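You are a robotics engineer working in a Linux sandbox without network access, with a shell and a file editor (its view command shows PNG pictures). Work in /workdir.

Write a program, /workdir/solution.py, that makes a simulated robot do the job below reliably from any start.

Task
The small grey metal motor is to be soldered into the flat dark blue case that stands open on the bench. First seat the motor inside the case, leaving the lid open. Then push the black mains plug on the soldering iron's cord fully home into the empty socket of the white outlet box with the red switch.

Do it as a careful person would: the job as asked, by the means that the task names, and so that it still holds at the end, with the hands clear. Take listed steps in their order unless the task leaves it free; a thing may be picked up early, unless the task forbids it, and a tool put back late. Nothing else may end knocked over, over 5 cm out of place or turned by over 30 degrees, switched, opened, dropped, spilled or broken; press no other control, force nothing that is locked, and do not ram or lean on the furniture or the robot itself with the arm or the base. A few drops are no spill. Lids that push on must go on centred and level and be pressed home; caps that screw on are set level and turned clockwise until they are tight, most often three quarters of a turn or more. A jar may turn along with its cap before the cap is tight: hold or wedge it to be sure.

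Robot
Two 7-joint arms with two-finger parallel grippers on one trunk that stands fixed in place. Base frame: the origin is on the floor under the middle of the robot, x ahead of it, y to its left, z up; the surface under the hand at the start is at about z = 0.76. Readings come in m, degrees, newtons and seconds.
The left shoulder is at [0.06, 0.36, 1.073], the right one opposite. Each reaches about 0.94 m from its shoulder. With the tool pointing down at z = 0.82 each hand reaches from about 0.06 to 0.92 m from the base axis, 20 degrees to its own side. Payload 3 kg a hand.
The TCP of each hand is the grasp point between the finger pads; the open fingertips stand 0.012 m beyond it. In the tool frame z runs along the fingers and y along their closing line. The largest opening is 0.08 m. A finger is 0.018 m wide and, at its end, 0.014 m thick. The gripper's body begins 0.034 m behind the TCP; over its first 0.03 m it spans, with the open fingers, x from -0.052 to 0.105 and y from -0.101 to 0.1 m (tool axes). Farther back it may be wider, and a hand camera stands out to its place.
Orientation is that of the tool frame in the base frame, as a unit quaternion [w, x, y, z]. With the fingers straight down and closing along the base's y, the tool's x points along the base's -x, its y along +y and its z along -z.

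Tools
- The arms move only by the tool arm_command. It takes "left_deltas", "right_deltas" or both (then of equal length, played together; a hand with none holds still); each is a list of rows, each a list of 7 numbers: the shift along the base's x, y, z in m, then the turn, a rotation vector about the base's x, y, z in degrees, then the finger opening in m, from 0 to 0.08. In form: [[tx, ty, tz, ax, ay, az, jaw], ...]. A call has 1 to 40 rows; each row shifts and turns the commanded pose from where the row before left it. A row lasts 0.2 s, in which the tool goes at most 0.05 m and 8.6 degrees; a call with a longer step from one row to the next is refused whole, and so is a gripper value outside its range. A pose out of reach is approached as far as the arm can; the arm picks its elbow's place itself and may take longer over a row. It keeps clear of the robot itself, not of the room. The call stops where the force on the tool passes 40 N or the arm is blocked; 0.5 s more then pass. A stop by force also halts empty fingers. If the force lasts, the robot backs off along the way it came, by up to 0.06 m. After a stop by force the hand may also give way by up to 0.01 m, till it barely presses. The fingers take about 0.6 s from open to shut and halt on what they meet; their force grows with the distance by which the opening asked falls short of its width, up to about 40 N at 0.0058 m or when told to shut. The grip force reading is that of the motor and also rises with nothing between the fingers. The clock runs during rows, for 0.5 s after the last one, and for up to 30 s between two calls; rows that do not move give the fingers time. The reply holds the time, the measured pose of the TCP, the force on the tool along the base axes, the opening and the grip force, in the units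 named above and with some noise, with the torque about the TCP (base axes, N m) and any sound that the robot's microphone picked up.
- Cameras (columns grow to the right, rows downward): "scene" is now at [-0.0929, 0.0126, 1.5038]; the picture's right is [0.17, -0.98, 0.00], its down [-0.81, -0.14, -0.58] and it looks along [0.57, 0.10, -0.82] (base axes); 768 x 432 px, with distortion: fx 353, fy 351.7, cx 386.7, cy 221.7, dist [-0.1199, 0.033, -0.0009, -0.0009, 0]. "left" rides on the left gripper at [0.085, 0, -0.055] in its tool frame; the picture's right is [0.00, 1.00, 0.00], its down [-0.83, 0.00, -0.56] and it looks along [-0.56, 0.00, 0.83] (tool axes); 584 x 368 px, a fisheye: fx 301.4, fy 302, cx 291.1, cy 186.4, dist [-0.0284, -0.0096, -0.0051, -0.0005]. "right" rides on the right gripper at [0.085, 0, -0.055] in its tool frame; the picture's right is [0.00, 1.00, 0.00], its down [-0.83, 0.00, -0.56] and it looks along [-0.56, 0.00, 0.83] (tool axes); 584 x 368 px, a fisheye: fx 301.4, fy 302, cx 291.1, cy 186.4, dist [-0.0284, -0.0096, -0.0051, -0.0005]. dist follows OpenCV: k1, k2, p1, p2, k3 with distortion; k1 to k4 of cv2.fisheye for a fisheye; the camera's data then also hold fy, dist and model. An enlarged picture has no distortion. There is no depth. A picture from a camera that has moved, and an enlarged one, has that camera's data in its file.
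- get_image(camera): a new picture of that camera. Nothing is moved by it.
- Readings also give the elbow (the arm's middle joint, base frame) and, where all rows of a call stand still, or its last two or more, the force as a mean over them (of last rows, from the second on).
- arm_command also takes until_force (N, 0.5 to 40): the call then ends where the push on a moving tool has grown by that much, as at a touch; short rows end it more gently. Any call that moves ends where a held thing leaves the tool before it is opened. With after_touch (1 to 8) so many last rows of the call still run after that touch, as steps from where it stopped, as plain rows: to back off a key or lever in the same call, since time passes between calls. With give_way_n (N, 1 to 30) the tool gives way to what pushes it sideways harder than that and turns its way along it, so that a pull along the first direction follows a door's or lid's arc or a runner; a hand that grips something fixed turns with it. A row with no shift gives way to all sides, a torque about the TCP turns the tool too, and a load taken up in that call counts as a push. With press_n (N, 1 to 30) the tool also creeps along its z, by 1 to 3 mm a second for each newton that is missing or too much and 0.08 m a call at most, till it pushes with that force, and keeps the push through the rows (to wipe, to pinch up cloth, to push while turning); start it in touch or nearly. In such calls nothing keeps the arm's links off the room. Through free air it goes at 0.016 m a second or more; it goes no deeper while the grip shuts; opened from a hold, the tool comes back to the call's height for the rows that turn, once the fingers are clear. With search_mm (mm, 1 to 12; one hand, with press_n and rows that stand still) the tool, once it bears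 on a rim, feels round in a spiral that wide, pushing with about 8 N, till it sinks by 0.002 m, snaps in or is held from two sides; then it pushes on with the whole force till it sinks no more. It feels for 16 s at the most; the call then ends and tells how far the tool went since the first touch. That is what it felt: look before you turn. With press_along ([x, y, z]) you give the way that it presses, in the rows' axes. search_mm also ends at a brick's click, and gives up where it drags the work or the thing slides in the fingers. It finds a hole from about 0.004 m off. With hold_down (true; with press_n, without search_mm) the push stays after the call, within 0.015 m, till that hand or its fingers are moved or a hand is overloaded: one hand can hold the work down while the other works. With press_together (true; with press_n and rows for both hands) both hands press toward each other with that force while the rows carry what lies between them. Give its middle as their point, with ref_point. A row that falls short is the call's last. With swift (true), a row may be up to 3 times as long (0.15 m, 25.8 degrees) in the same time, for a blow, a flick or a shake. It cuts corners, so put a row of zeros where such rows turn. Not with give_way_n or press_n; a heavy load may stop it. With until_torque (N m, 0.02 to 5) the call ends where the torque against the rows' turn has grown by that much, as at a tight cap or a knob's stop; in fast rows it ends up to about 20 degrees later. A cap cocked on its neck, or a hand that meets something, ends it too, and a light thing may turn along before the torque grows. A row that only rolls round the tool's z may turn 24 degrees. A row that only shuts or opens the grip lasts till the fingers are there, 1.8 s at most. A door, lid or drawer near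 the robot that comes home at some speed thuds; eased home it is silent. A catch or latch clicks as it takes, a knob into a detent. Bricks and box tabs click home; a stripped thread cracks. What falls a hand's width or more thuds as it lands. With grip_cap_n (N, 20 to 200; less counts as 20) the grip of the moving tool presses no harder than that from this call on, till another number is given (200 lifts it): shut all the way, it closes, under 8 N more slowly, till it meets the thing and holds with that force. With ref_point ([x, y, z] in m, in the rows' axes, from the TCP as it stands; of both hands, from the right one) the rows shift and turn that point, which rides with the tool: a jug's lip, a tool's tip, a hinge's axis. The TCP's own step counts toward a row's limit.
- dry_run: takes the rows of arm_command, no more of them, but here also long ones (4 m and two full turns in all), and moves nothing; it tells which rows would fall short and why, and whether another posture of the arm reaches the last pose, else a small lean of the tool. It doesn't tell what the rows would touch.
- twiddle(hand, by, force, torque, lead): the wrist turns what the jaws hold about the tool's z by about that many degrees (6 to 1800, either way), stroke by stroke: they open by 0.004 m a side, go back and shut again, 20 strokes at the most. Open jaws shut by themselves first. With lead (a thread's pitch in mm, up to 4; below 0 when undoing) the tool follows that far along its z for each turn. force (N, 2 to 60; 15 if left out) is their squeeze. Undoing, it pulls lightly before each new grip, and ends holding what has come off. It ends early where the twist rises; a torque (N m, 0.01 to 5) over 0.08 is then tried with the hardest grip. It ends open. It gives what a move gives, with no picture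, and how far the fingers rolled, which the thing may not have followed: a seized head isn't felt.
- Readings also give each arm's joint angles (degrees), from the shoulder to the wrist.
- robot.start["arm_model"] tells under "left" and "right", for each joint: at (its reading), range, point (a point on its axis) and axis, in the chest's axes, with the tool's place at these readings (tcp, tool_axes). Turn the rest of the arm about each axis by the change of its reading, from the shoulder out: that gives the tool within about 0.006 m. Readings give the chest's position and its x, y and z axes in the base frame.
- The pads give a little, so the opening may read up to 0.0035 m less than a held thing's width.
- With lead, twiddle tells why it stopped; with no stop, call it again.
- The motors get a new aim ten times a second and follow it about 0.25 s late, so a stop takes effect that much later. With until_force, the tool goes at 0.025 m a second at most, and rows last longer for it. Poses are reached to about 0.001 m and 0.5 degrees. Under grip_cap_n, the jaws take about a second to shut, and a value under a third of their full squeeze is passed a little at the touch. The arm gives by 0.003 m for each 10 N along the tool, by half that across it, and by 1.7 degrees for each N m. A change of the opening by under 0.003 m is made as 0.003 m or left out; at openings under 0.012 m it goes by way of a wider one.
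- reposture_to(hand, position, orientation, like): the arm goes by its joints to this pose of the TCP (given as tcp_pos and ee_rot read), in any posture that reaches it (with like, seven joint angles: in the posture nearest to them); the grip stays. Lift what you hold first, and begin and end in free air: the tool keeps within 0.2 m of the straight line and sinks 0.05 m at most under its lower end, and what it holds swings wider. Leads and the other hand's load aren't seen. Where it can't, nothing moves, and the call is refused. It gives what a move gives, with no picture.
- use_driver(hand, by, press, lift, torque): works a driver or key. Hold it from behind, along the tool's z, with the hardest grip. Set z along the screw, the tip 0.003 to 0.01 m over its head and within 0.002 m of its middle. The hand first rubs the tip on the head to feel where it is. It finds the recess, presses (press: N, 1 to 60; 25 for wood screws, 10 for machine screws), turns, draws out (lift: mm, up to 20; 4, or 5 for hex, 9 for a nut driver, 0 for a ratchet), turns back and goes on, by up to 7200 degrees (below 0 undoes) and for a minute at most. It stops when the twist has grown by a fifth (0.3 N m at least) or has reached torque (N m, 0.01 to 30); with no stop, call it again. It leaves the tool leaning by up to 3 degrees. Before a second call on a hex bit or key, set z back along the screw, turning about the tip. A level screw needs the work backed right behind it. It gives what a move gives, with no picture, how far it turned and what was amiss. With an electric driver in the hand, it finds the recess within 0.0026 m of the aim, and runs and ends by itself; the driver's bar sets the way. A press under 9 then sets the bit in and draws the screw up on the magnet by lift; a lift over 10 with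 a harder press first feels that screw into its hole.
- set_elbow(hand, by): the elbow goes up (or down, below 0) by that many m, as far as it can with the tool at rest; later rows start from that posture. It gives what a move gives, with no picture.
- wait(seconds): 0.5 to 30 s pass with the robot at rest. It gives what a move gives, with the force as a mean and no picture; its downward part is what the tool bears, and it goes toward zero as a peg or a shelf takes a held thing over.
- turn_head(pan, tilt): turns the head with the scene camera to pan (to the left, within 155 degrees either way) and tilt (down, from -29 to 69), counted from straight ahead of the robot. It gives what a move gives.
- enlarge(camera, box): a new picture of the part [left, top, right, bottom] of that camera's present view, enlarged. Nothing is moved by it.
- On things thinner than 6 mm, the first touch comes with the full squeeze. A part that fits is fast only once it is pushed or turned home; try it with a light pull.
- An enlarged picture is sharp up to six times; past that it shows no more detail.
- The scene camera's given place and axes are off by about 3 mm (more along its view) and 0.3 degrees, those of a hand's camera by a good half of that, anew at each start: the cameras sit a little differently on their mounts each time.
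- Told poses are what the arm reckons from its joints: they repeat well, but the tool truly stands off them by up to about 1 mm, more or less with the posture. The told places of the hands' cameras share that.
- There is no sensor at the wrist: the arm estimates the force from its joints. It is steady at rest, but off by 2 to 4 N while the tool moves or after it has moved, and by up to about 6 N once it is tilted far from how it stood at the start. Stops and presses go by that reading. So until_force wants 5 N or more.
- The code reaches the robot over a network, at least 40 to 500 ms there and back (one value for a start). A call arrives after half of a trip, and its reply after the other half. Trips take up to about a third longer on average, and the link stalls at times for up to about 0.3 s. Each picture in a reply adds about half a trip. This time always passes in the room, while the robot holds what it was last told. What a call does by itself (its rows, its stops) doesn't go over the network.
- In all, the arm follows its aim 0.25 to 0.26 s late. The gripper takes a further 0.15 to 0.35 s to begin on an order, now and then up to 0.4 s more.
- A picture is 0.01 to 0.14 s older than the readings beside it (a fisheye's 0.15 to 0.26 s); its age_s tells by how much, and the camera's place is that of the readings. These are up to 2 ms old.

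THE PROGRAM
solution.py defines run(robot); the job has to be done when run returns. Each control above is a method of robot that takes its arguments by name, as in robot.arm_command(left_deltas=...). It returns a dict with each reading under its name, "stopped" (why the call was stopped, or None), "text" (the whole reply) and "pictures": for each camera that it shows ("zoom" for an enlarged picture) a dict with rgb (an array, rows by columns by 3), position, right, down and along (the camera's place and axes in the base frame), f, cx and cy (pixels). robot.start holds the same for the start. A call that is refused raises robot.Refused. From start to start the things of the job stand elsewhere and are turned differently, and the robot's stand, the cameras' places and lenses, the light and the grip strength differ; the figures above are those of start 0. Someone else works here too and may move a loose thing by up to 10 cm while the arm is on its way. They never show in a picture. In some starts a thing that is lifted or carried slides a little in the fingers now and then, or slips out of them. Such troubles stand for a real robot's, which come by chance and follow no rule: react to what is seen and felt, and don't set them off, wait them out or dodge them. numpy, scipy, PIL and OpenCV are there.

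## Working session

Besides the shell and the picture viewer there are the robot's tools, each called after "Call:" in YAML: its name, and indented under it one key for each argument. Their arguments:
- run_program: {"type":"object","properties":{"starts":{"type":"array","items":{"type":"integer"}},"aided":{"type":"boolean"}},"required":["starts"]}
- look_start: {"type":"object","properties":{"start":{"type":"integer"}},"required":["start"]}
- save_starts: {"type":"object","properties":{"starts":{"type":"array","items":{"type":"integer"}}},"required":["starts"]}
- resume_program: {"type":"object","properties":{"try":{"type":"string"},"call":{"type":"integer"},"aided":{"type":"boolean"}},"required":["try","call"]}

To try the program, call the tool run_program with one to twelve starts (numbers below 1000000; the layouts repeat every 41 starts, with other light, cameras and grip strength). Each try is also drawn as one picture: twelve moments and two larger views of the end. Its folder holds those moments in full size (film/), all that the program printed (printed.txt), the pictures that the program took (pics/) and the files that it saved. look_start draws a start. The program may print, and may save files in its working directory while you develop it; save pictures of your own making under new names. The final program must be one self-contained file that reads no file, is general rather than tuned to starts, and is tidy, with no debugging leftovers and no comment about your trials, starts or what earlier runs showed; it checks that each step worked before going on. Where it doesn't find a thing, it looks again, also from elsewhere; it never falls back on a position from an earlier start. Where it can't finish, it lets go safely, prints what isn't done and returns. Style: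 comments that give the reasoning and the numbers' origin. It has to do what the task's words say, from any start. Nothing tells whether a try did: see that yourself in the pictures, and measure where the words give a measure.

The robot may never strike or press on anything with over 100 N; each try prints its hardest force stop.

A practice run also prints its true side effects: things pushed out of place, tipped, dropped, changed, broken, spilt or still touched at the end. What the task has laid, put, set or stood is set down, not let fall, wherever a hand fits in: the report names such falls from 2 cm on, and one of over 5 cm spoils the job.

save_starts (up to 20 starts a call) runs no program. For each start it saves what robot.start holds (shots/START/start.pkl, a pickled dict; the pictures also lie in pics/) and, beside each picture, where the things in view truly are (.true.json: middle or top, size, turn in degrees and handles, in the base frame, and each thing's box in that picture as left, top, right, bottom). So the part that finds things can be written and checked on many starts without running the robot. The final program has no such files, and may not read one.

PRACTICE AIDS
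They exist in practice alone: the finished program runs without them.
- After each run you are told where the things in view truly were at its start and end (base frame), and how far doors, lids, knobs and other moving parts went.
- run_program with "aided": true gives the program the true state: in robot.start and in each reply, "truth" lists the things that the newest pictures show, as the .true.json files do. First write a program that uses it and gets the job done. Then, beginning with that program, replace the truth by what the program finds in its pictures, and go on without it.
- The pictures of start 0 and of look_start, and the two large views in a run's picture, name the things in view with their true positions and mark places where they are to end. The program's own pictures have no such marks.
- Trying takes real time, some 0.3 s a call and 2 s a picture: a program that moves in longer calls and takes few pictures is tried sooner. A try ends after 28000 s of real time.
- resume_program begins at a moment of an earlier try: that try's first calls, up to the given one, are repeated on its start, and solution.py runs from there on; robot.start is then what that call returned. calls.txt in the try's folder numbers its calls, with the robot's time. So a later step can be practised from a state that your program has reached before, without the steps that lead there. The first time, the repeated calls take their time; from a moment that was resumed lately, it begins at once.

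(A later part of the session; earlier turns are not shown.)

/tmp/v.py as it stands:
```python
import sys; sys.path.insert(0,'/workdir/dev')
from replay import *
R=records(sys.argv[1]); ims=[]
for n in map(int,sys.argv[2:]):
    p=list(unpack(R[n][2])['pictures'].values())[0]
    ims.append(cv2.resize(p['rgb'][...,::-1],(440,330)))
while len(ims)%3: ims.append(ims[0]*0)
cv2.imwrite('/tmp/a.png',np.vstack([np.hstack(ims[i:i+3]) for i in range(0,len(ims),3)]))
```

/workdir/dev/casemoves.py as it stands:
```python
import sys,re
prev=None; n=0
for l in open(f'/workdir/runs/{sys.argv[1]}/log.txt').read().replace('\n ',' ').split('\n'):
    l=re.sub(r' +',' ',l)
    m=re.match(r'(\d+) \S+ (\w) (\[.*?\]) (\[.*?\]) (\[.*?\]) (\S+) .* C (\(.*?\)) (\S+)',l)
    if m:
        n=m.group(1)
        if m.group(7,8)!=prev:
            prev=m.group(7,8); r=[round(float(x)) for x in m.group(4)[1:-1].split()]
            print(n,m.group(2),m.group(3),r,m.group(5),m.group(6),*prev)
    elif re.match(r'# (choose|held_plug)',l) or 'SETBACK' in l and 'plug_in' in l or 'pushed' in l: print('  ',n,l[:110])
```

Call:
run_program:
  starts: [34,75,116,157]
  aided: true

```text
start 34: the program ran to its end; ended at 994 s after 718 calls; force stops 0; side effects: none; picture: runs/034_start34/film.png
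truly, at the start (base frame, m): small motor middle [0.475, 0.347, 0.77], turned -59.0 degrees; flat bit case middle [0.751, 0.132, 0.768], turned -64.0 degrees; soldering iron plug middle [0.644, 0.173, 0.781], turned 26.0 degrees; socket middle [0.935, 0.09, 0.79], turned -90.0 degrees; blue bottle cap middle [0.8, -0.245, 0.871], turned -90.0 degrees; white solvent dish middle [0.64, -0.24, 0.777], turned -90.0 degrees; steel parts dish middle [0.72, -0.13, 0.77], turned -90.0 degrees; alcohol bottle middle [0.8, -0.245, 0.818], turned -90.0 degrees; large screwdriver middle [0.76, 0.385, 0.771], turned -15.0 degrees; soldering iron cord middle [0.677, 0.321, 0.767]; spliced stiff wire middle [0.822, -0.144, 0.763], turned -82.0 degrees; wire nippers middle [0.758, 0.437, 0.767], turned 5.0 degrees; nipper handle middle [0.766, 0.39, 0.778], turned to 29.8 degrees (shut 0.0, open 30.0); bit case lid middle [0.732, 0.171, 0.816], turned to 95.0 degrees (shut 0.0, open 95.0); small screwdriver middle [0.783, 0.342, 0.767], turned -18.0 degrees; test lamp middle [0.89, -0.095, 0.784], turned -85.0 degrees
truly, at the end (base frame, m): small motor middle [0.758, 0.153, 0.775], turned -76.0 degrees; flat bit case middle [0.735, 0.152, 0.768], turned -76.0 degrees; soldering iron plug middle [0.722, -0.031, 0.777], turned 85.0 degrees; socket middle [0.935, 0.09, 0.79], turned -90.0 degrees; blue bottle cap middle [0.8, -0.245, 0.871], turned -90.0 degrees; bit case lid middle [0.725, 0.195, 0.816], turned to 95.0 degrees (shut 0.0, open 95.0); soldering iron cord middle [0.706, 0.299, 0.767]; steel parts dish middle [0.72, -0.131, 0.77], turned -90.0 degrees; large screwdriver middle [0.76, 0.385, 0.771], turned -15.0 degrees; white solvent dish middle [0.64, -0.24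, 0.777], turned -90.0 degrees; nipper handle middle [0.766, 0.39, 0.778], turned to 29.8 degrees (shut 0.0, open 30.0); alcohol bottle middle [0.8, -0.245, 0.818], turned -90.0 degrees; small screwdriver middle [0.783, 0.342, 0.767], turned -18.0 degrees; spliced stiff wire middle [0.822, -0.144, 0.763], turned -82.0 degrees; wire nippers middle [0.758, 0.437, 0.767], turned 5.0 degrees; red test probe middle [0.82, 0.419, 0.77], turned -138.0 degrees
truly, parts that move: nipper handle turns from 0 (shut) to 30 (open) degrees: 29.8 at the start, 29.8 to 29.8 on the way, 29.8 at the end; bit case lid turns from 0 (shut) to 95 (open) degrees: 95 at the start, 94.9 to 95 on the way, 95 at the end; iron temperature wheel turns from -125 (shut) to 125 (open) degrees: 25 at the start, 25 to 25 on the way, 25 at the end; tweezer leaf turns from 0 (shut) to 3 (open) degrees: 3.2 at the start, 3.2 to 3.2 on the way, 3.2 at the end; bench outlet switch turns from -12 (shut) to 12 (open) degrees: -12 at the start, -12 to -12 on the way, -12 at the end; cells drawer slides from 0 (shut) to 105 (open) mm: 0 at the start, 0 to 0 on the way, 0 at the end; capacitors drawer slides from 0 (shut) to 105 (open) mm: 0 at the start, 0 to 0 on the way, 0 at the end; salvage drawer slides from 0 (shut) to 105 (open) mm: 0 at the start, 0 to 0 on the way, 0 at the end
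Setback: the plug isn't where it was
Not done, as last seen: the plug isn't home in the socket

start 75: the program ran to its end; ended at 422 s after 273 calls; force stops 0; side effects: none; picture: runs/034_start75/film.png
truly, at the start (base frame, m): small motor middle [0.475, 0.347, 0.77], turned -59.0 degrees; flat bit case middle [0.751, 0.132, 0.768], turned -64.0 degrees; soldering iron plug middle [0.644, 0.173, 0.781], turned 26.0 degrees; socket middle [0.935, 0.09, 0.79], turned -90.0 degrees; blue bottle cap middle [0.8, -0.245, 0.871], turned -90.0 degrees; white solvent dish middle [0.64, -0.24, 0.777], turned -90.0 degrees; steel parts dish middle [0.72, -0.13, 0.77], turned -90.0 degrees; large screwdriver middle [0.76, 0.385, 0.771], turned -15.0 degrees; alcohol bottle middle [0.8, -0.245, 0.818], turned -90.0 degrees; soldering iron cord middle [0.677, 0.321, 0.767]; spliced stiff wire middle [0.822, -0.144, 0.763], turned -82.0 degrees; wire nippers middle [0.758, 0.437, 0.767], turned 5.0 degrees; bit case lid middle [0.732, 0.171, 0.816], turned to 95.0 degrees (shut 0.0, open 95.0); nipper handle middle [0.766, 0.39, 0.778], turned to 29.8 degrees (shut 0.0, open 30.0); iron temperature wheel middle [0.674, 0.646, 0.778], turned to 25.0 degrees (shut -125.0, open 125.0); black meter lead middle [0.723, 0.581, 0.763]
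truly, at the end (base frame, m): small motor middle [0.784, 0.131, 0.775], turned -83.0 degrees; flat bit case middle [0.749, 0.133, 0.768], turned -65.0 degrees; soldering iron plug middle [0.935, 0.09, 0.804], turned -90.0 degrees; socket middle [0.935, 0.09, 0.79], turned -90.0 degrees; blue bottle cap middle [0.8, -0.245, 0.871], turned -90.0 degrees; bit case lid middle [0.73, 0.173, 0.816], turned to 95.0 degrees (shut 0.0, open 95.0); soldering iron cord middle [0.716, 0.306, 0.771]; steel parts dish middle [0.72, -0.13, 0.77], turned -90.0 degrees; large screwdriver middle [0.76, 0.385, 0.771], turned -15.0 degrees; white solvent dish middle [0.64, -0.24, 0.777], turned -90.0 degrees; alcohol bottle middle [0.8, -0.245, 0.818], turned -90.0 degrees; nipper handle middle [0.766, 0.39, 0.778], turned to 29.8 degrees (shut 0.0, open 30.0); small screwdriver middle [0.783, 0.342, 0.767], turned -18.0 degrees; spliced stiff wire middle [0.822, -0.144, 0.763], turned -82.0 degrees; wire nippers middle [0.758, 0.437, 0.767], turned 5.0 degrees; red test probe middle [0.82, 0.418, 0.77], turned -138.0 degrees
truly, parts that move: bit case lid turns from 0 (shut) to 95 (open) degrees: 95 at the start, 94.3 to 95 on the way, 95 at the end; nipper handle turns from 0 (shut) to 30 (open) degrees: 29.8 at the start, 29.8 to 29.8 on the way, 29.8 at the end; iron temperature wheel turns from -125 (shut) to 125 (open) degrees: 25 at the start, 25 to 25 on the way, 25 at the end; tweezer leaf turns from 0 (shut) to 3 (open) degrees: 3.2 at the start, 3.2 to 3.2 on the way, 3.2 at the end; bench outlet switch turns from -12 (shut) to 12 (open) degrees: -12 at the start, -12 to -12 on the way, -12 at the end; cells drawer slides from 0 (shut) to 105 (open) mm: 0 at the start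, 0 to 0 on the way, 0 at the end; sleeves drawer slides from 0 (shut) to 105 (open) mm: 0 at the start, 0 to 0 on the way, 0 at the end; salvage drawer slides from 0 (shut) to 105 (open) mm: 0 at the start, 0 to 0 on the way, 0 at the end
Setback: stopped in row 6 (left hand): the held thing left the tool; the commanded pose is now the measured one
Setback: stopped in row 4 (left hand): the held thing left the tool; the commanded pose is now the measured one
Setback: the plug can't be brought to an angle that reaches the socket
pushed 0.804 True; Done.

start 116: the program ran to its end; ended at 261 s after 182 calls; force stops 0; side effects: none; picture: runs/034_start116/film.png
truly, at the start (base frame, m): small motor middle [0.475, 0.347, 0.77], turned -59.0 degrees; flat bit case middle [0.751, 0.132, 0.768], turned -64.0 degrees; soldering iron plug middle [0.644, 0.173, 0.781], turned 26.0 degrees; socket middle [0.935, 0.09, 0.79], turned -90.0 degrees; large screwdriver middle [0.76, 0.385, 0.771], turned -15.0 degrees; soldering iron cord middle [0.677, 0.321, 0.767]; white solvent dish middle [0.64, -0.24, 0.777], turned -90.0 degrees; nipper handle middle [0.765, 0.39, 0.778], turned to 29.8 degrees (shut 0.0, open 30.0); blue bottle cap middle [0.8, -0.245, 0.871], turned -90.0 degrees; bit case lid middle [0.732, 0.171, 0.816], turned to 95.0 degrees (shut 0.0, open 95.0); wire nippers middle [0.758, 0.437, 0.767], turned 5.0 degrees; small screwdriver middle [0.783, 0.342, 0.767], turned -18.0 degrees; steel parts dish middle [0.72, -0.13, 0.77], turned -90.0 degrees; red test probe middle [0.82, 0.419, 0.77], turned -137.0 degrees; alcohol bottle middle [0.8, -0.245, 0.818], turned -90.0 degrees; black test probe middle [0.809, 0.489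, 0.766], turned 10.0 degrees
truly, at the end (base frame, m): small motor middle [0.745, 0.136, 0.775], turned -68.0 degrees; flat bit case middle [0.729, 0.137, 0.768], turned -67.0 degrees; soldering iron plug middle [0.935, 0.09, 0.804], turned -90.0 degrees; socket middle [0.935, 0.09, 0.79], turned -90.0 degrees; blue bottle cap middle [0.8, -0.245, 0.871], turned -90.0 degrees; bit case lid middle [0.712, 0.178, 0.816], turned to 95.0 degrees (shut 0.0, open 95.0); soldering iron cord middle [0.699, 0.313, 0.77]; steel parts dish middle [0.72, -0.13, 0.77], turned -90.0 degrees; large screwdriver middle [0.76, 0.385, 0.771], turned -15.0 degrees; white solvent dish middle [0.64, -0.24, 0.777], turned -90.0 degrees; nipper handle middle [0.765, 0.39, 0.778], turned to 29.8 degrees (shut 0.0, open 30.0); alcohol bottle middle [0.8, -0.245, 0.818], turned -90.0 degrees; small screwdriver middle [0.783, 0.342, 0.767], turned -18.0 degrees; wire nippers middle [0.758, 0.437, 0.767], turned 5.0 degrees; spliced stiff wire middle [0.822, -0.144, 0.763], turned -82.0 degrees; red test probe middle [0.82, 0.419, 0.77], turned -137.0 degrees
truly, parts that move: nipper handle turns from 0 (shut) to 30 (open) degrees: 29.8 at the start, 29.8 to 29.8 on the way, 29.8 at the end; bit case lid turns from 0 (shut) to 95 (open) degrees: 95 at the start, 95 to 95 on the way, 95 at the end; tweezer leaf turns from 0 (shut) to 3 (open) degrees: 3.2 at the start, 3.2 to 3.2 on the way, 3.2 at the end; iron temperature wheel turns from -125 (shut) to 125 (open) degrees: 25 at the start, 25 to 25 on the way, 25 at the end; bench outlet switch turns from -12 (shut) to 12 (open) degrees: -12 at the start, -12 to -12 on the way, -12 at the end; cells drawer slides from 0 (shut) to 105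 (open) mm: 0 at the start, 0 to 0 on the way, 0 at the end; capacitors drawer slides from 0 (shut) to 105 (open) mm: 0 at the start, 0 to 0 on the way, 0 at the end; sleeves drawer slides from 0 (shut) to 105 (open) mm: 0 at the start, 0 to 0 on the way, 0 at the end
pushed 0.804 True; Done.

start 157: the program ran to its end; ended at 933 s after 606 calls; force stops 4, the hardest at 46 N; side effects: none; picture: runs/034_start157/film.png
truly, at the start (base frame, m): small motor middle [0.475, 0.347, 0.77], turned -59.0 degrees; flat bit case middle [0.751, 0.132, 0.768], turned -64.0 degrees; soldering iron plug middle [0.644, 0.173, 0.781], turned 26.0 degrees; socket middle [0.935, 0.09, 0.79], turned -90.0 degrees; blue bottle cap middle [0.8, -0.245, 0.871], turned -90.0 degrees; white solvent dish middle [0.64, -0.24, 0.777], turned -90.0 degrees; steel parts dish middle [0.72, -0.13, 0.77], turned -90.0 degrees; alcohol bottle middle [0.8, -0.245, 0.818], turned -90.0 degrees; spliced stiff wire middle [0.822, -0.144, 0.763], turned -82.0 degrees; soldering iron cord middle [0.677, 0.321, 0.767]; large screwdriver middle [0.76, 0.385, 0.771], turned -15.0 degrees; bit case lid middle [0.732, 0.171, 0.816], turned to 95.0 degrees (shut 0.0, open 95.0); test lamp middle [0.89, -0.095, 0.784], turned -85.0 degrees
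truly, at the end (base frame, m): small motor middle [0.789, 0.144, 0.775], turned -71.0 degrees; flat bit case middle [0.75, 0.134, 0.768], turned -64.0 degrees; soldering iron plug middle [0.935, 0.09, 0.804], turned -90.0 degrees; socket middle [0.935, 0.09, 0.79], turned -90.0 degrees; blue bottle cap middle [0.8, -0.245, 0.871], turned -90.0 degrees; bit case lid middle [0.731, 0.173, 0.816], turned to 95.0 degrees (shut 0.0, open 95.0); soldering iron cord middle [0.724, 0.313, 0.771]; steel parts dish middle [0.72, -0.13, 0.77], turned -90.0 degrees; large screwdriver middle [0.76, 0.385, 0.771], turned -15.0 degrees; white solvent dish middle [0.64, -0.24, 0.777], turned -90.0 degrees; nipper handle middle [0.766, 0.39, 0.778], turned to 29.8 degrees (shut 0.0, open 30.0); alcohol bottle middle [0.8, -0.245, 0.818], turned -90.0 degrees; small screwdriver middle [0.783, 0.342, 0.767], turned -18.0 degrees; spliced stiff wire middle [0.822, -0.144, 0.763], turned -82.0 degrees; wire nippers middle [0.758, 0.437, 0.767], turned 5.0 degrees; red test probe middle [0.82, 0.419, 0.77], turned -138.0 degrees
truly, parts that move: bit case lid turns from 0 (shut) to 95 (open) degrees: 95 at the start, 95 to 95 on the way, 95 at the end; iron temperature wheel turns from -125 (shut) to 125 (open) degrees: 25 at the start, 25 to 25 on the way, 25 at the end; nipper handle turns from 0 (shut) to 30 (open) degrees: 29.8 at the start, 29.8 to 29.8 on the way, 29.8 at the end; tweezer leaf turns from 0 (shut) to 3 (open) degrees: 3.2 at the start, 3.2 to 3.2 on the way, 3.2 at the end; bench outlet switch turns from -12 (shut) to 12 (open) degrees: -12 at the start, -12 to -12 on the way, -12 at the end; cells drawer slides from 0 (shut) to 105 (open) mm: 0 at the start, 0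 to 0 on the way, 0 at the end; capacitors drawer slides from 0 (shut) to 105 (open) mm: 0 at the start, 0 to 0 on the way, 0 at the end; sleeves drawer slides from 0 (shut) to 105 (open) mm: 0 at the start, 0 to 0 on the way, 0 at the end
Setback: stopped in row 5 (left hand): the held thing left the tool; the commanded pose is now the measured one
Setback: stopped in row 4 (left hand): the held thing left the tool; the commanded pose is now the measured one
Setback: stopped in row 6 (left hand): the held thing left the tool; the commanded pose is now the measured one
pushed 0.807 False; pushed 0.807 False; pushed 0.807 False; pushed 0.807 False; pushed 0.807 False; pushed 0.808 False; Setback: the plug didn't go home
Setback: stopped in row 13 (left hand): the held thing left the tool; the commanded pose is now the measured one
pushed 0.804 True; Done.
```

```bash
cd /workdir; grep -E "^# (choose|survey missing|held_plug|plug_in|set_down)" runs/034_start34/log.txt | grep -v "ended" | sed -E 's/socket \[[^]]*\] yaw [-0-9.]+ \| M [^|]*\|//' | cut -c1-150 | awk '!/choose/ || NR%1==0' | head -90
```

```text
# survey missing None  P [2.0, 2.2, 0.5] yaw -0.1 tilt -1,-0/0 | clutter 6059 cord 1890 8.5s
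# choose left 1.92 0.04 [121.  15.] [116.  15.] aside None 4.6s
# choose left 1.84 0.04 [121.  15.] [116.  15.] aside None 3.4s
# survey missing None  P [2.3, 2.7, 0.5] yaw -0.3 tilt -1,0/0 | clutter 6116 cord 1815 5.8s
# choose left 3.27 0.056 [-64.  15.] [-64.  15.] aside 15 0.4s
# choose left 3.15 0.056 [-64.  15.] [-64.  15.] aside 15 0.5s
# choose left -1.32 0.0 False [-65.  15.] aside None 0.2s
# survey missing None  P [1.5, 1.8, 0.6] yaw -0.8 tilt -42,36/53 | clutter 6125 cord 1883 9.8s
# choose left 3.26 0.056 [247.   0.] [247.   0.] aside 50 0.4s
# choose left 1.23 0.022 [-68. -10.] [-76. -10.] aside None 0.3s
# survey missing None  P [2.1, 1.6, 0.6] yaw -0.6 tilt -42,36/53 | clutter 5974 cord 1956 5.7s
# choose left 3.26 0.056 [263.   0.] [263.   0.] aside 50 0.3s
# choose left 3.14 0.056 [262.   0.] [262.   0.] aside 50 0.3s
# choose left -2.93 0.0 False [263.  50.] aside None 0.1s
# survey missing None  P [1.2, -2.0, 1.5] yaw 9.7 tilt -22,12/55 | clutter 6025 cord 1987 14.3s
# choose left 3.33 0.056 [157.   0.] [157.   0.] aside -15 0.3s
# choose left 3.15 0.056 [262.   0.] [262.   0.] aside 55 0.3s
# choose left 3.09 0.056 [262.   0.] [262.   0.] aside 55 0.3s
# choose left -2.41 0.0 False [262.  55.] aside None 0.1s
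# survey missing None  P [3.6, -9.1, -3.1] yaw 118.8 tilt 13,12/90 | clutter 5935 cord 2103 14.1s
# choose left 1.67 0.05 [226.  17.] [-0. 51.] aside None 0.5s
# plug_in [] SETBACK the plug isn't where it was
# survey missing plug  P NONE | clutter 6208 cord 1623 14.0s
# survey missing plug  P NONE | clutter 6534 cord 2132 14.0s
# survey missing None  P [5.1, 1.4, -0.9] yaw 177.9 tilt 34,-94/90 | clutter 5544 cord 2753 14.1s
# choose right 4.48 0.056 [-75. -20.] [-75. -20.] aside 55 0.4s
# choose right 3.31 0.056 [-73. -20.] [-73. -20.] aside 55 0.3s
# choose right -1.81 0.0 False [-28.  55.] aside None 0.1s
# survey missing None  P [2.0, 1.3, -0.2] yaw 31.7 tilt -91,1/90 | clutter 6096 cord 1869 8.1s
# choose right 3.71 0.056 [-51.   0.] [-51.   0.] aside 55 0.3s
# choose right 3.55 0.056 [-51.   0.] [-51.   0.] aside 55 0.2s
# choose right -2.44 0.0 False [-51.  55.] aside None 0.2s
# survey missing None  P [2.4, 1.4, -0.5] yaw 35.0 tilt -90,-4/90 | clutter 6292 cord 1888 8.0s
# choose right 3.42 0.056 [-65. -20.] [-65. -20.] aside 55 0.3s
# choose right 3.30 0.056 [-65. -20.] [-65. -20.] aside 55 0.3s
# choose right -2.09 0.0 False [-65.  55.] aside None 0.1s
# survey missing None  P [1.3, 0.5, -0.4] yaw 31.3 tilt -90,4/90 | clutter 6072 cord 1971 7.8s
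# choose right 4.11 0.056 [-59.   0.] [-59.   0.] aside 55 0.7s
# choose right 3.94 0.056 [-59.   0.] [-59.   0.] aside 55 0.3s
# choose right -2.33 0.0 False [-59.  55.] aside None 0.1s
# survey missing None  P [2.1, 1.3, -0.5] yaw 28.4 tilt -90,1/90 | clutter 6059 cord 2058 8.4s
# choose left 3.53 0.056 [-76. -10.] [-76. -10.] aside 55 0.4s
# choose left 3.41 0.056 [-76. -10.] [-76. -10.] aside 55 0.4s
# choose left -2.12 0.0 False [-31.  55.] aside None 0.1s
# survey missing None  P [2.1, 1.1, -0.6] yaw 31.4 tilt -90,-1/90 | clutter 6192 cord 1873 7.9s
# choose right 4.43 0.056 [-237.   15.] [-237.   15.] aside -30 0.3s
# choose right 3.59 0.056 [-57. -10.] [-57. -10.] aside 55 0.3s
# choose right 3.46 0.056 [-57. -10.] [-57. -10.] aside 55 0.3s
# choose right -2.51 0.0 False [-57.  55.] aside None 0.2s
# survey missing None  P [1.7, 1.2, -0.4] yaw 28.0 tilt -90,2/90 | clutter 6199 cord 2054 8.5s
# choose right 3.45 0.056 [-64. -20.] [-64. -20.] aside 55 0.4s
# choose right 3.30 0.056 [-64. -20.] [-64. -20.] aside 55 0.3s
# choose right -2.02 0.0 False [-64.  55.] aside None 0.1s
# survey missing None  P [1.6, 0.5, -0.5] yaw 29.4 tilt -90,4/90 | clutter 6180 cord 1970 8.5s
# choose right 4.25 0.056 [-56.   0.] [-56.   0.] aside 55 0.8s
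# choose right 4.05 0.056 [-56.   0.] [-56.   0.] aside 55 0.2s
# choose right -2.51 0.0 False [-56.  55.] aside None 0.1s
# survey missing None  P [2.2, 0.7, -0.3] yaw 34.7 tilt -90,-5/90 | clutter 6169 cord 1928 7.1s
# choose right 3.45 0.056 [-69. -20.] [-69. -20.] aside 55 0.3s
# choose right 3.32 0.056 [-69. -20.] [-69. -20.] aside 55 0.3s
# choose right -2.27 0.0 False [-69.  55.] aside None 0.1s
# survey missing None  P [1.5, 0.6, -0.5] yaw 37.6 tilt -90,-3/90 | clutter 6260 cord 1906 7.4s
# choose left 3.51 0.056 [-63. -10.] [-63. -10.] aside 55 0.3s
# choose left 3.38 0.056 [-63. -10.] [-63. -10.] aside 55 0.3s
# choose left -2.49 0.0 False [-62.  55.] aside None 0.1s
# survey missing None  P [2.4, 1.3, -0.5] yaw 34.0 tilt -90,-2/90 | clutter 6218 cord 2016 7.6s
# choose left 3.67 0.056 [-59.   0.] [-59.   0.] aside 55 0.6s
# choose left 3.54 0.056 [-59.   0.] [-59.   0.] aside 55 0.6s
# choose left -2.29 0.0 False [-59.  55.] aside None 0.1s
# survey missing None  P [1.8, 0.7, -0.5] yaw 32.2 tilt -90,-4/90 | clutter 6161 cord 2019 7.8s
```

```bash
cd /workdir; python3 dev/casemoves.py 034_start157 | cut -c1-130; grep -n '!!' runs/034_start157/log.txt | cut -c1-200
```

```text
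2 r [ 0.3609 -0.5596 1.0796] [-115, -20, 0] [0.4 0.5 1.4] 0.0799 ([0.751, 0.132, 0.768], -64.0) 95.0
   27 # choose left 1.68 0.04 [121. 15.] [116. 15.] aside None 9.4s
   29 # choose left 1.59 0.04 [121. 15.] [116. 15.] aside None 6.4s
   62 # choose left 1.71 0.04 [291. -20.] [271. -20.] aside None 6.2s
   64 # choose left 1.60 0.04 [291. -20.] [271. -20.] aside None 6.0s
78 l [0.7531 0.1255 0.7828] [272, -20, 0] [1.5 0.3 0.7] 0.0197 ([0.752, 0.133, 0.768], -63.0) 95.0
79 l [0.753 0.1255 0.7818] [272, -20, 0] [0.4 0.3 0. ] 0.0317 ([0.749, 0.132, 0.768], -64.0) 95.0
   98 # choose left 3.27 0.056 [-63. 15.] [-63. 15.] aside 15 0.3s
   100 # choose left 3.15 0.056 [-63. 15.] [-63. 15.] aside 15 0.4s
   109 # plug_in [] SETBACK stopped in row 4 (left hand): the held thing left the tool; the commanded pose is now the
   130 # choose left 1.03 0.05 [297. 47.] [ 0. 47.] aside None 0.4s
   132 # choose left 0.91 0.05 [296. 48.] [ 0. 47.] aside None 0.3s
141 l [0.6185 0.2171 0.864 ] [296, 49, 1] [-0.1 -1.6 -0.2] 0.0 ([0.741, 0.135, 0.768], -66.0) 95.0
   141 # plug_in [] SETBACK stopped in row 6 (left hand): the held thing left the tool; the commanded pose is now the
   165 # choose left 3.32 0.056 [111. -20.] [111. -20.] aside -20 0.3s
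   167 # choose left 3.20 0.056 [111. -20.] [111. -20.] aside -20 0.3s
176 l [0.6195 0.2302 0.877 ] [112, -20, 0] [ 0.8 -1. -1.5] 0.0341 ([0.717, 0.149, 0.768], -76.0) 95.0
   176 # choose left -1.10 0.0 False [112. -20.] aside None 0.2s
178 l [0.59 0.0199 0.8197] [111, -20, 0] [-0.4 -0.4 0. ] 0.0341 ([0.703, 0.14, 0.768], -72.0) 95.0
   199 # choose left 0.94 0.05 [133. 41.] [ 0. 49.] aside None 0.7s
   201 # choose left 0.82 0.05 [133. 41.] [ 0. 49.] aside None 0.5s
211 l [0.8692 0.0648 0.8894] [1, 49, 0] [-0.5 -1.8 1. ] 0.0334 ([0.689, 0.13, 0.768], -66.0) 95.0
   215 # held_plug tips [-3.6, -0.2, 38.7] pitch 27.0 socket [0.9, 0.9, -0.6] yaw 0.4 0.6s
   229 # held_plug tips [-19.1, -0.5, 32.4] pitch 50.4 socket [0.9, 0.9, -0.6] yaw 0.4 0.6s
   304 # held_plug tips [-17.5, -0.4, 33.9] pitch 48.8 socket [1.1, 1.1, -0.5] yaw 0.2 0.6s
   371 # held_plug tips [-18.6, -0.4, 32.3] pitch 49.5 socket [1.2, 1.0, -0.8] yaw 0.4 0.6s
   436 # plug_in [] SETBACK the plug didn't go home
   437 # choose left -2.19 0.0 False [ 0. 49.] aside None 0.2s
   462 # choose left 3.44 0.056 [164. -10.] [164. -10.] aside 30 0.2s
   464 # choose left 3.32 0.056 [164. -10.] [164. -10.] aside 30 0.2s
   473 # choose left -1.11 0.0 False [254. 30.] aside None 0.2s
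   499 # choose left 1.83 0.05 [45. 29.] [ 0. 49.] aside None 0.6s
   501 # choose left 1.57 0.05 [44. 29.] [ 0. 49.] aside None 0.4s
   515 # held_plug tips [8.1, -0.2, 40.3] pitch 6.1 socket [0.9, 0.8, -0.8] yaw 0.4 0.5s
   528 # held_plug tips [-16.7, 0.1, 37.9] pitch 39.7 socket [0.9, 0.8, -0.8] yaw 0.4 0.6s
   541 # held_plug tips [-27.2, -0.3, 30.6] pitch 56.8 socket [0.9, 0.8, -0.8] yaw 0.4 0.5s
   583 # choose left 0.63 0.022 [-66. -10.] [-63. -10.] aside None 0.4s
590 l [0.7057 0.0955 0.7782] [-63, -10, 0] [-0.4 0.5 -1.9] 0.0022 ([0.75, 0.134, 0.768], -63.0) 95.0
591 l [0.7057 0.0956 0.7782] [-63, -10, 0] [-0.4 0.7 -1.9] 0.0151 ([0.75, 0.134, 0.768], -64.0) 95.0
25:!! 38 arm_command ['stopped in row 5 (left hand): the held thing left the tool; the commanded pose is now the measured one']
81:!! 109 arm_command ['stopped in row 4 (left hand): the held thing left the tool; the commanded pose is now the measured one']
107:!! 141 arm_command ['stopped in row 6 (left hand): the held thing left the tool; the commanded pose is now the measured one']
208:!! 250 arm_command ['stops so far: 1, the hardest at 46 N', 'stopped in row 2 (left hand): the force on the tool passed its limit at 46 N (the readings are from after the stop); the commanded pose
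256:!! 278 arm_command ['stops so far: 2, the hardest at 46 N', 'stopped in row 3 (left hand): the force on the tool passed its limit at 46 N (the readings are from after the stop); the commanded pose
359:!! 347 arm_command ['stops so far: 3, the hardest at 46 N', 'stopped in row 4 (left hand): the force on the tool passed its limit at 41 N (the readings are from after the stop); the commanded pose
426:!! 392 arm_command ['stops so far: 4, the hardest at 46 N', 'stopped in row 4 (left hand): the force on the tool passed its limit at 43 N (the readings are from after the stop); the commanded pose
498:!! 439 arm_command ['stops so far: 4, the hardest at 46 N', 'stopped in row 13 (left hand): the held thing left the tool; the commanded pose is now the measured one']
```

```bash
cd /workdir; cat dev/setdowns.py; awk '/get_image/{printf "%s ",$1}' runs/034_start34/calls.txt; echo; grep -E "^[0-9]+ " runs/034_start34/log.txt | awk '$1>=64 && $1<=84' | sed -E 's/ +/ /g; s/M \([^)]*\)//' | cut -c1-170
```

```text
import glob,re,sys
for f in sorted(glob.glob('/workdir/runs/0*/log.txt')):
    L=open(f).read().replace('\n ',' ').split('\n'); P=[]; ev=[]
    for l in L:
        m=re.search(r"P \(\[(.*?)\], (\S+), (\S+)\)",l)
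        if m and re.match(r'\d+ ',l): P.append((eval(m[1]),m[2],m[3].rstrip(')'),int(l.split()[0])))
        if l.startswith('# set_down ended') and len(P)>6:
            if abs(P[-4][0][2]-P[-6][0][2])>.005 or abs(P[-5][0][2]-P[-3][0][2])>.005:
                ev.append(f"   down@{P[-3][3]} from {P[-5][0][:2]} y{P[-5][1]} t{P[-5][2]} -> {P[-3][0][:2]} y{P[-3][1]} t{P[-3][2]} => y{P[-1][1]} t{P[-1][2]}")
        if 'held thing left' in l and l.startswith('!!') and len(P)>3 and P[-1][0]!=P[-2][0]:
            ev.append(f"   slip@{P[-1][3]} from {P[-2][0]} y{P[-2][1]} t{P[-2][2]} => {P[-1][0]} y{P[-1][1]} t{P[-1][2]}")
    if ev: print(f.split('/')[-2]); print('\n'.join(ev))
6 12 13 16 30 35 40 42 50 51 52 66 71 84 85 86 108 118 119 120 134 139 152 153 154 178 182 187 200 201 202 228 234 235 236 260 261 262 286 287 288 314 319 332 333 334 351 356 369 370 371 388 393 406 407 408 425 430 443 444 445 462 467 480 481 482 499 503 508 521 522 523 540 545 558 559 560 577 582 595 596 597 614 619 632 633 634 651 656 669 670 671 688 693 706 707 708 
65 100.8 l [0.6231 0.1987 0.9096] [-64.4 15.3 -0.1] [-0.8 0.2 0.5] 0.08  P ([0.644, 0.172, 0.781], 26.0, 0) C ([0.751, 0.132, 0.768], -64.0) 95.0 
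69 103.5 l [0.6203 0.1962 0.8771] [-64.3 14.9 0.1] [-1. -0.3 2.4] 0.056  P ([0.644, 0.172, 0.781], 26.0, 0) C ([0.751, 0.132, 0.768], -64.0) 95.0 
70 105.1 l [0.6406 0.1817 0.8227] [-64.3 14.8 0. ] [0.2 0.7 0.3] 0.056  P ([0.644, 0.172, 0.781], 26.0, 0) C ([0.751, 0.132, 0.768], -64.0) 95.0 
72 107.0 l [0.6451 0.1725 0.7947] [-64.7 15.2 -0.1] [ 0.1 -0.9 0.9] 0.056  P ([0.644, 0.172, 0.781], 26.0, 0) C ([0.751, 0.132, 0.768], -64.0) 95.0 
73 108.2 l [0.6451 0.1724 0.7947] [-64.7 15.2 -0.1] [ 0. -0.9 1.1] 0.034  P ([0.646, 0.173, 0.782], 25.0, 0) C ([0.751, 0.132, 0.768], -64.0) 95.0 
74 110.0 l [0.6204 0.1962 0.8777] [-64.7 15.2 -0.1] [-0.9 -0.5 -0.4] 0.034  P ([0.621, 0.197, 0.864], 25.0, 0) C ([0.73, 0.137, 0.768], -67.0) 95.0 
76 116.2 l [ 0.7107 -0.0141 0.8195] [-64.2 15.1 0.1] [-1.3 0.3 -0.1] 0.034  P ([0.711, -0.014, 0.806], 26.0, 0) C ([0.726, 0.134, 0.768], -68.0) 95.0 
77 118.5 l [ 0.7107 -0.0142 0.7946] [-64.2 15. 0.1] [-0.7 0.5 0.5] 0.034  P ([0.711, -0.014, 0.782], 26.0, 0) C ([0.726, 0.134, 0.768], -68.0) 95.0 stopped in row 9 (left
78 119.7 l [ 0.7107 -0.0141 0.7946] [-64.2 15.1 -0. ] [-0.5 0.5 0.4] 0.0469  P ([0.711, -0.016, 0.782], 42.0, 14) C ([0.726, 0.134, 0.768], -68.0) 95.0 
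79 121.8 l [ 0.7108 -0.0136 0.91 ] [-64.2 15.1 -0. ] [-0.1 1. 0.4] 0.0469  P ([0.703, -0.034, 0.78], 42.0, 53) C ([0.726, 0.134, 0.768], -68.0) 95.0 
81 128.7 l [0.6578 0.3005 1.0499] [89.5 -0.3 0.2] [ 0.1 -0.9 0.8] 0.08  P ([0.703, -0.034, 0.78], 42.0, 53) C ([0.726, 0.134, 0.768], -68.0) 95.0 
83 132.9 r [ 0.6575 -0.1177 1.0491] [-90.1 0.1 0.1] [ 0.9 0.9 -0.5] 0.08  P ([0.703, -0.034, 0.78], 42.0, 53) C ([0.726, 0.134, 0.768], -68.0) 95.0 
```

```bash
cd /workdir; python3 /tmp/v.py 034_start34 51 85 153 201 333 370 407 444 707
```

```text
(no output)
```

View /tmp/a.png

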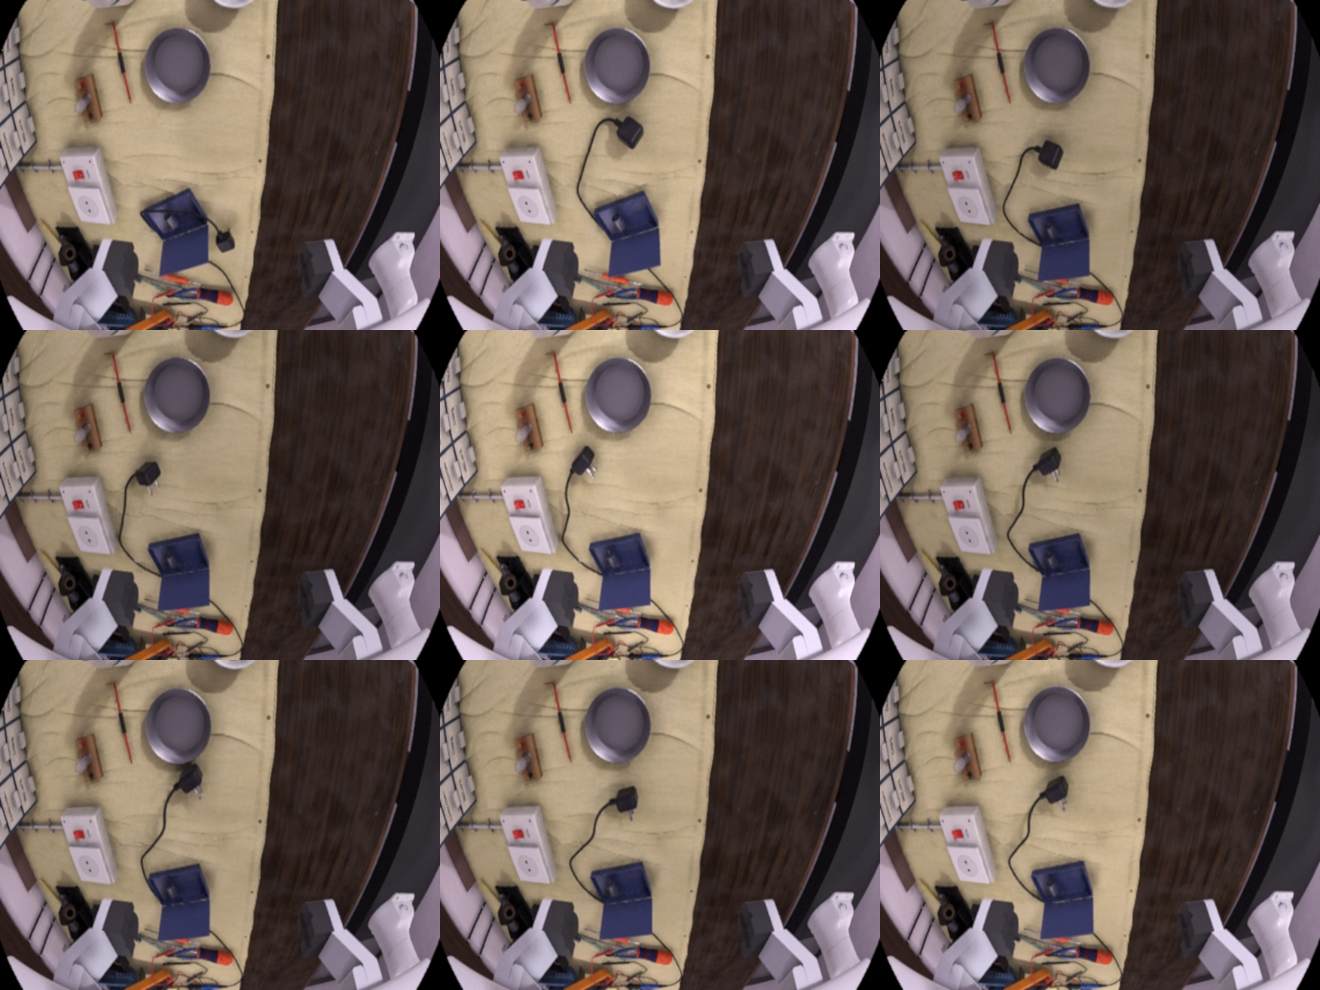

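```bash
cd /workdir; python3 dev/setdowns.py | grep -v slip@ | awk '/^0/{r=$0; next} {print r,$0}' | sed -E 's/ +/ /g' | tail -75 | cut -c1-130
```

```text
019_start9 down@187 from (0.559, -0.151) y-91.0 t1 -> (0.559, -0.151) y-91.0 t1 => y-90.0 t2
019_start9 down@406 from (0.558, -0.153) y-91.0 t2 -> (0.588, -0.093) y-91.0 t2 => y-86.0 t2
019_start9 down@661 from (0.588, -0.095) y-86.0 t3 -> (0.497, -0.185) y-86.0 t3 => y-85.0 t2
019_start9 down@940 from (0.496, -0.186) y-86.0 t2 -> (0.526, -0.067) y-85.0 t3 => y-79.0 t2
019_start9 down@1217 from (0.522, -0.068) y-80.0 t2 -> (0.551, -0.16) y-80.0 t3 => y-76.0 t1
019_start9 down@1484 from (0.548, -0.159) y-77.0 t1 -> (0.579, -0.1) y-77.0 t1 => y-71.0 t2
019_start9 down@1743 from (0.577, -0.102) y-71.0 t3 -> (0.608, -0.042) y-71.0 t3 => y-48.0 t1
021_start14 down@165 from (0.618, -0.067) y-14.0 t53 -> (0.59, -0.059) y-91.0 t17 => y-69.0 t50
021_start14 down@204 from (0.603, -0.061) y-69.0 t50 -> (0.697, 0.001) y-90.0 t25 => y-62.0 t50
021_start15 down@111 from (0.724, 0.001) y133.0 t11 -> (0.541, 0.031) y-90.0 t2 => y-33.0 t90
021_start15 down@148 from (0.538, -0.012) y106.0 t90 -> (0.469, -0.09) y-90.0 t16 => y-60.0 t90
021_start15 down@191 from (0.463, -0.103) y-51.0 t90 -> (0.428, -0.215) y-90.0 t13 => y-107.0 t90
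021_start15 down@265 from (0.425, -0.236) y-136.0 t86 -> (0.39, -0.35) y-90.0 t1 => y-105.0 t50
023_start64 down@133 from (0.883, 0.119) y-90.0 t1 -> (0.823, 0.27) y-90.0 t0 => y-98.0 t90
023_start64 down@198 from (0.826, 0.281) y-80.0 t89 -> (0.614, 0.182) y-90.0 t25 => y-137.0 t69
023_start64 down@246 from (0.611, 0.141) y-139.0 t80 -> (0.58, 0.001) y-86.0 t25 => y-175.0 t90
023_start64 down@308 from (0.582, -0.021) y152.0 t94 -> (0.525, -0.136) y-85.0 t19 => y-166.0 t90
023_start64 down@694 from (0.533, -0.124) y-96.0 t89 -> (0.446, -0.241) y-90.0 t5 => y-123.0 t59
023_start64 down@748 from (0.879, 0.117) y-90.0 t5 -> (0.788, 0.207) y-90.0 t5 => y-85.0 t50
024_start56 down@114 from (0.718, 0.006) y126.0 t13 -> (0.537, 0.036) y-91.0 t2 => y-12.0 t90
024_start56 down@180 from (0.538, -0.014) y-51.0 t91 -> (0.468, -0.121) y-88.0 t16 => y-74.0 t90
025_start15 down@85 from (0.719, 0.007) y126.0 t12 -> (0.721, 0.068) y126.0 t2 => y121.0 t14
025_start21 down@199 from (0.628, 0.101) y-10.0 t73 -> (0.516, 0.104) y-9.0 t9 => y-20.0 t50
025_start56 down@79 from (0.718, 0.006) y126.0 t12 -> (0.69, 0.067) y126.0 t2 => y115.0 t15
025_start56 down@113 from (0.696, 0.067) y115.0 t15 -> (0.727, 0.037) y115.0 t15 => y116.0 t13
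028_start21 down@94 from (0.638, 0.113) y-17.0 t1 -> (0.578, 0.143) y-17.0 t2 => y-20.0 t1
031_start34 down@77 from (0.62, 0.197) y28.0 t0 -> (0.56, 0.197) y28.0 t0 => y29.0 t6
031_start34 down@111 from (0.563, 0.196) y28.0 t7 -> (0.534, 0.165) y28.0 t2 => y36.0 t16
031_start34 down@145 from (0.539, 0.162) y36.0 t16 -> (0.511, 0.129) y36.0 t1 => y43.0 t14
031_start34 down@179 from (0.517, 0.128) y43.0 t15 -> (0.49, 0.095) y44.0 t0 => y50.0 t14
031_start34 down@213 from (0.495, 0.096) y49.0 t14 -> (0.468, 0.063) y49.0 t1 => y54.0 t14
031_start34 down@247 from (0.474, 0.062) y54.0 t14 -> (0.446, 0.03) y54.0 t1 => y60.0 t14
031_start34 down@281 from (0.451, 0.03) y60.0 t13 -> (0.424, -0.002) y60.0 t1 => y64.0 t13
031_start34 down@315 from (0.43, -0.002) y65.0 t13 -> (0.403, -0.034) y65.0 t2 => y70.0 t13
031_start34 down@352 from (0.409, -0.035) y70.0 t13 -> (0.381, -0.067) y70.0 t2 => y73.0 t13
032_start116 down@89 from (0.89, 0.089) y-90.0 t24 -> (0.83, 0.029) y-89.0 t25 => y-93.0 t5
032_start34 down@198 from (0.881, 0.089) y-90.0 t46 -> (0.792, 0.029) y-90.0 t46 => y-78.0 t24
032_start75 down@218 from (0.872, 0.06) y-90.0 t3 -> (0.813, 0.03) y-90.0 t3 => y-93.0 t50
032_start75 down@326 from (0.852, 0.037) y-85.0 t48 -> (0.797, 0.035) y-85.0 t24 => y-79.0 t50
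032_start75 down@363 from (0.806, 0.039) y-79.0 t50 -> (0.78, 0.009) y-80.0 t30 => y-82.0 t50
032_start75 down@476 from (0.688, 0.029) y-93.0 t90 -> (0.641, -0.002) y-93.0 t15 => y-86.0 t50
034_start116 down@77 from (0.621, 0.199) y24.0 t0 -> (0.561, 0.199) y25.0 t0 => y25.0 t7
034_start157 down@179 from (0.619, 0.229) y21.0 t0 -> (0.589, 0.018) y21.0 t0 => y43.0 t11
034_start157 down@476 from (0.816, 0.084) y-107.0 t34 -> (0.754, -0.011) y-14.0 t9 => y-47.0 t23
034_start34 down@77 from (0.621, 0.197) y25.0 t0 -> (0.711, -0.014) y26.0 t0 => y42.0 t53
034_start34 down@145 from (0.706, -0.024) y68.0 t68 -> (0.734, 0.011) y77.0 t18 => y57.0 t55
034_start34 down@193 from (0.74, 0.008) y79.0 t70 -> (0.766, 0.012) y81.0 t16 => y17.0 t90
034_start34 down@325 from (0.774, -0.015) y19.0 t90 -> (0.765, -0.004) y141.0 t15 => y96.0 t90
034_start34 down@362 from (0.782, -0.032) y36.0 t90 -> (0.733, -0.015) y128.0 t35 => y84.0 t90
034_start34 down@399 from (0.737, -0.03) y18.0 t90 -> (0.686, -0.02) y114.0 t15 => y86.0 t90
034_start34 down@436 from (0.699, -0.049) y13.0 t90 -> (0.708, -0.002) y121.0 t36 => y74.0 t90
034_start34 down@473 from (0.709, -0.016) y1.0 t90 -> (0.75, 0.0) y148.0 t25 => y93.0 t90
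034_start34 down@514 from (0.759, -0.026) y114.0 t90 -> (0.71, -0.011) y124.0 t25 => y86.0 t90
034_start34 down@551 from (0.722, -0.037) y28.0 t90 -> (0.702, -0.027) y116.0 t15 => y91.0 t90
034_start34 down@588 from (0.716, -0.053) y68.0 t90 -> (0.725, -0.006) y123.0 t35 => y81.0 t90
034_start34 down@625 from (0.728, -0.021) y28.0 t90 -> (0.677, -0.013) y111.0 t15 => y83.0 t90
034_start34 down@662 from (0.689, -0.045) y57.0 t90 -> (0.728, -0.001) y117.0 t25 => y89.0 t90
034_start34 down@699 from (0.74, -0.031) y27.0 t90 -> (0.718, -0.015) y121.0 t35 => y85.0 t90
034_start75 down@164 from (0.882, 0.062) y90.0 t2 -> (0.826, 0.031) y89.0 t2 => y94.0 t48
```

```bash
cd /workdir; grep -n "arm_model" dev/*.py | grep -v core | grep -v final | head; sed -n 325,334p runs/034_start34/calls.txt; grep -E "^[0-9]+ " runs/034_start34/log.txt | awk '$1>=310 && $1<=332' | sed -E 's/ +/ /g; s/M \([^)]*\)//' | cut -c1-150; ls runs | grep -i -E "resum|from" | head
```

```text
dev/exp3.py:6:    robot.start['arm_model']=st['arm_model']; robot.start.setdefault('truth',[])
dev/kin.py:4:m=d['arm_model']['left']; P=np.array(m['point']); A=np.array(m['axis'])
dev/mock.py:14:        s.m={h:S.ArmModel(s.start['arm_model'][h],np.array(s.start['chest position'])) for h in S.SIDE}
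dev/study.py:20:        arm=Arm(d['arm_model'][h],np.array(d['chest position'])); sg=1 if h=='left' else -1
dev/study2.py:8:        arm=Arm(d['arm_model'][h],np.array(d['chest position']))
dev/t_arm.py:4:R=records(sys.argv[1]); st=R[0][2]; M={h:ArmModel(st['arm_model'][h],np.array(st["chest position"]),SIDE[h]) for h in SIDE}; T={}
dev/t_view2.py:4:M={h:ArmModel(st['arm_model'][h],ch) for h in SIDE}
dev/v_arm.py:6:    R=records(run); st=R[0][2]; M={h:ArmModel(st['arm_model'][h],np.array(st["chest position"]),SIDE[h]) for h in SIDE}; now=st; L=[]
325 435.7 s arm_command
326 436.8 s arm_command
327 439.0 s arm_command
328 439.1 s dry_run
329 444.0 s arm_command
330 444.1 s dry_run
331 447.6 s arm_command
332 447.7 s get_image
333 447.8 s get_image
334 447.9 s get_image
311 412.1 r [ 0.3606 -0.5601 1.0809] [-114.7 -19.8 -0. ] [-1.5 0.1 -1.2] 0.08  P ([0.774, -0.014, 0.783], 17.0, 90) C ([0.745, 0.157, 0.768], -75.0) 9
313 417.9 r [ 0.7812 -0.0217 0.9093] [-75.4 -20.1 0. ] [ 1.9 -1.3 -1.3] 0.08  P ([0.774, -0.014, 0.783], 17.0, 90) C ([0.745, 0.157, 0.768], -75.0) 95
317 420.2 r [ 0.7804 -0.022 0.8903] [-72.9 -20.1 -0.1] [-1.8 0.5 -0.4] 0.056  P ([0.774, -0.014, 0.783], 17.0, 90) C ([0.745, 0.157, 0.768], -75.0) 95
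318 421.7 r [ 0.7797 -0.0227 0.8301] [-72.9 -20.1 -0.1] [-1.1 0.8 -1.8] 0.056  P ([0.774, -0.014, 0.783], 17.0, 90) C ([0.745, 0.157, 0.768], -75.0) 9
320 423.6 r [ 0.7813 -0.0216 0.8006] [-73.5 -20.1 -0. ] [ 0.2 0.9 -0.8] 0.056  P ([0.774, -0.014, 0.783], 17.0, 90) C ([0.745, 0.157, 0.768], -75.0) 9
321 425.4 r [ 0.7807 -0.0217 0.8015] [-73.5 -20.1 0.2] [ 2.1 -0.7 3.2] 0.0333  P ([0.776, -0.014, 0.78], 18.0, 90) C ([0.745, 0.157, 0.768], -75.0) 95
322 427.2 r [ 0.78 -0.023 0.8881] [-73. -20. -0.1] [ 1.4 0.6 -1.1] 0.0333  P ([0.774, -0.015, 0.867], 19.0, 90) C ([0.745, 0.157, 0.768], -75.0) 95.0 
324 433.4 r [0.7498 0.0073 0.8199] [-27.8 55.1 -0.2] [ 0.5 -1.5 -2.3] 0.0333  P ([0.765, -0.004, 0.806], 141.0, 15) C ([0.745, 0.157, 0.768], -75.0) 9
325 435.7 r [0.75 0.0075 0.7973] [-28. 55.5 -0.2] [ 1.6 -0.9 -1.5] 0.0333  P ([0.765, -0.004, 0.783], 141.0, 15) C ([0.745, 0.157, 0.768], -75.0) 95.0
326 436.8 r [0.75 0.0075 0.7973] [-28. 55.5 -0.2] [ 1.5 -0.9 -1.5] 0.0462  P ([0.781, -0.034, 0.777], 96.0, 90) C ([0.745, 0.157, 0.768], -75.0) 95.0 
327 439.0 r [0.7495 0.0073 0.9095] [-27.9 55.5 -0.4] [ 0.1 0.4 -1. ] 0.0462  P ([0.781, -0.034, 0.777], 96.0, 90) C ([0.745, 0.157, 0.768], -75.0) 95.
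329 444.0 r [ 0.6587 -0.1176 1.0499] [-90.2 -0.1 0.2] [ 2. -1.2 -0.6] 0.08  P ([0.781, -0.034, 0.777], 96.0, 90) C ([0.745, 0.157, 0.768], -75.0) 95.0
331 447.6 l [0.6573 0.3016 1.0497] [90.1 -0.2 0. ] [-1.6 0. -0.1] 0.0798  P ([0.781, -0.034, 0.777], 96.0, 90) C ([0.745, 0.157, 0.768], -75.0) 95.0 
```

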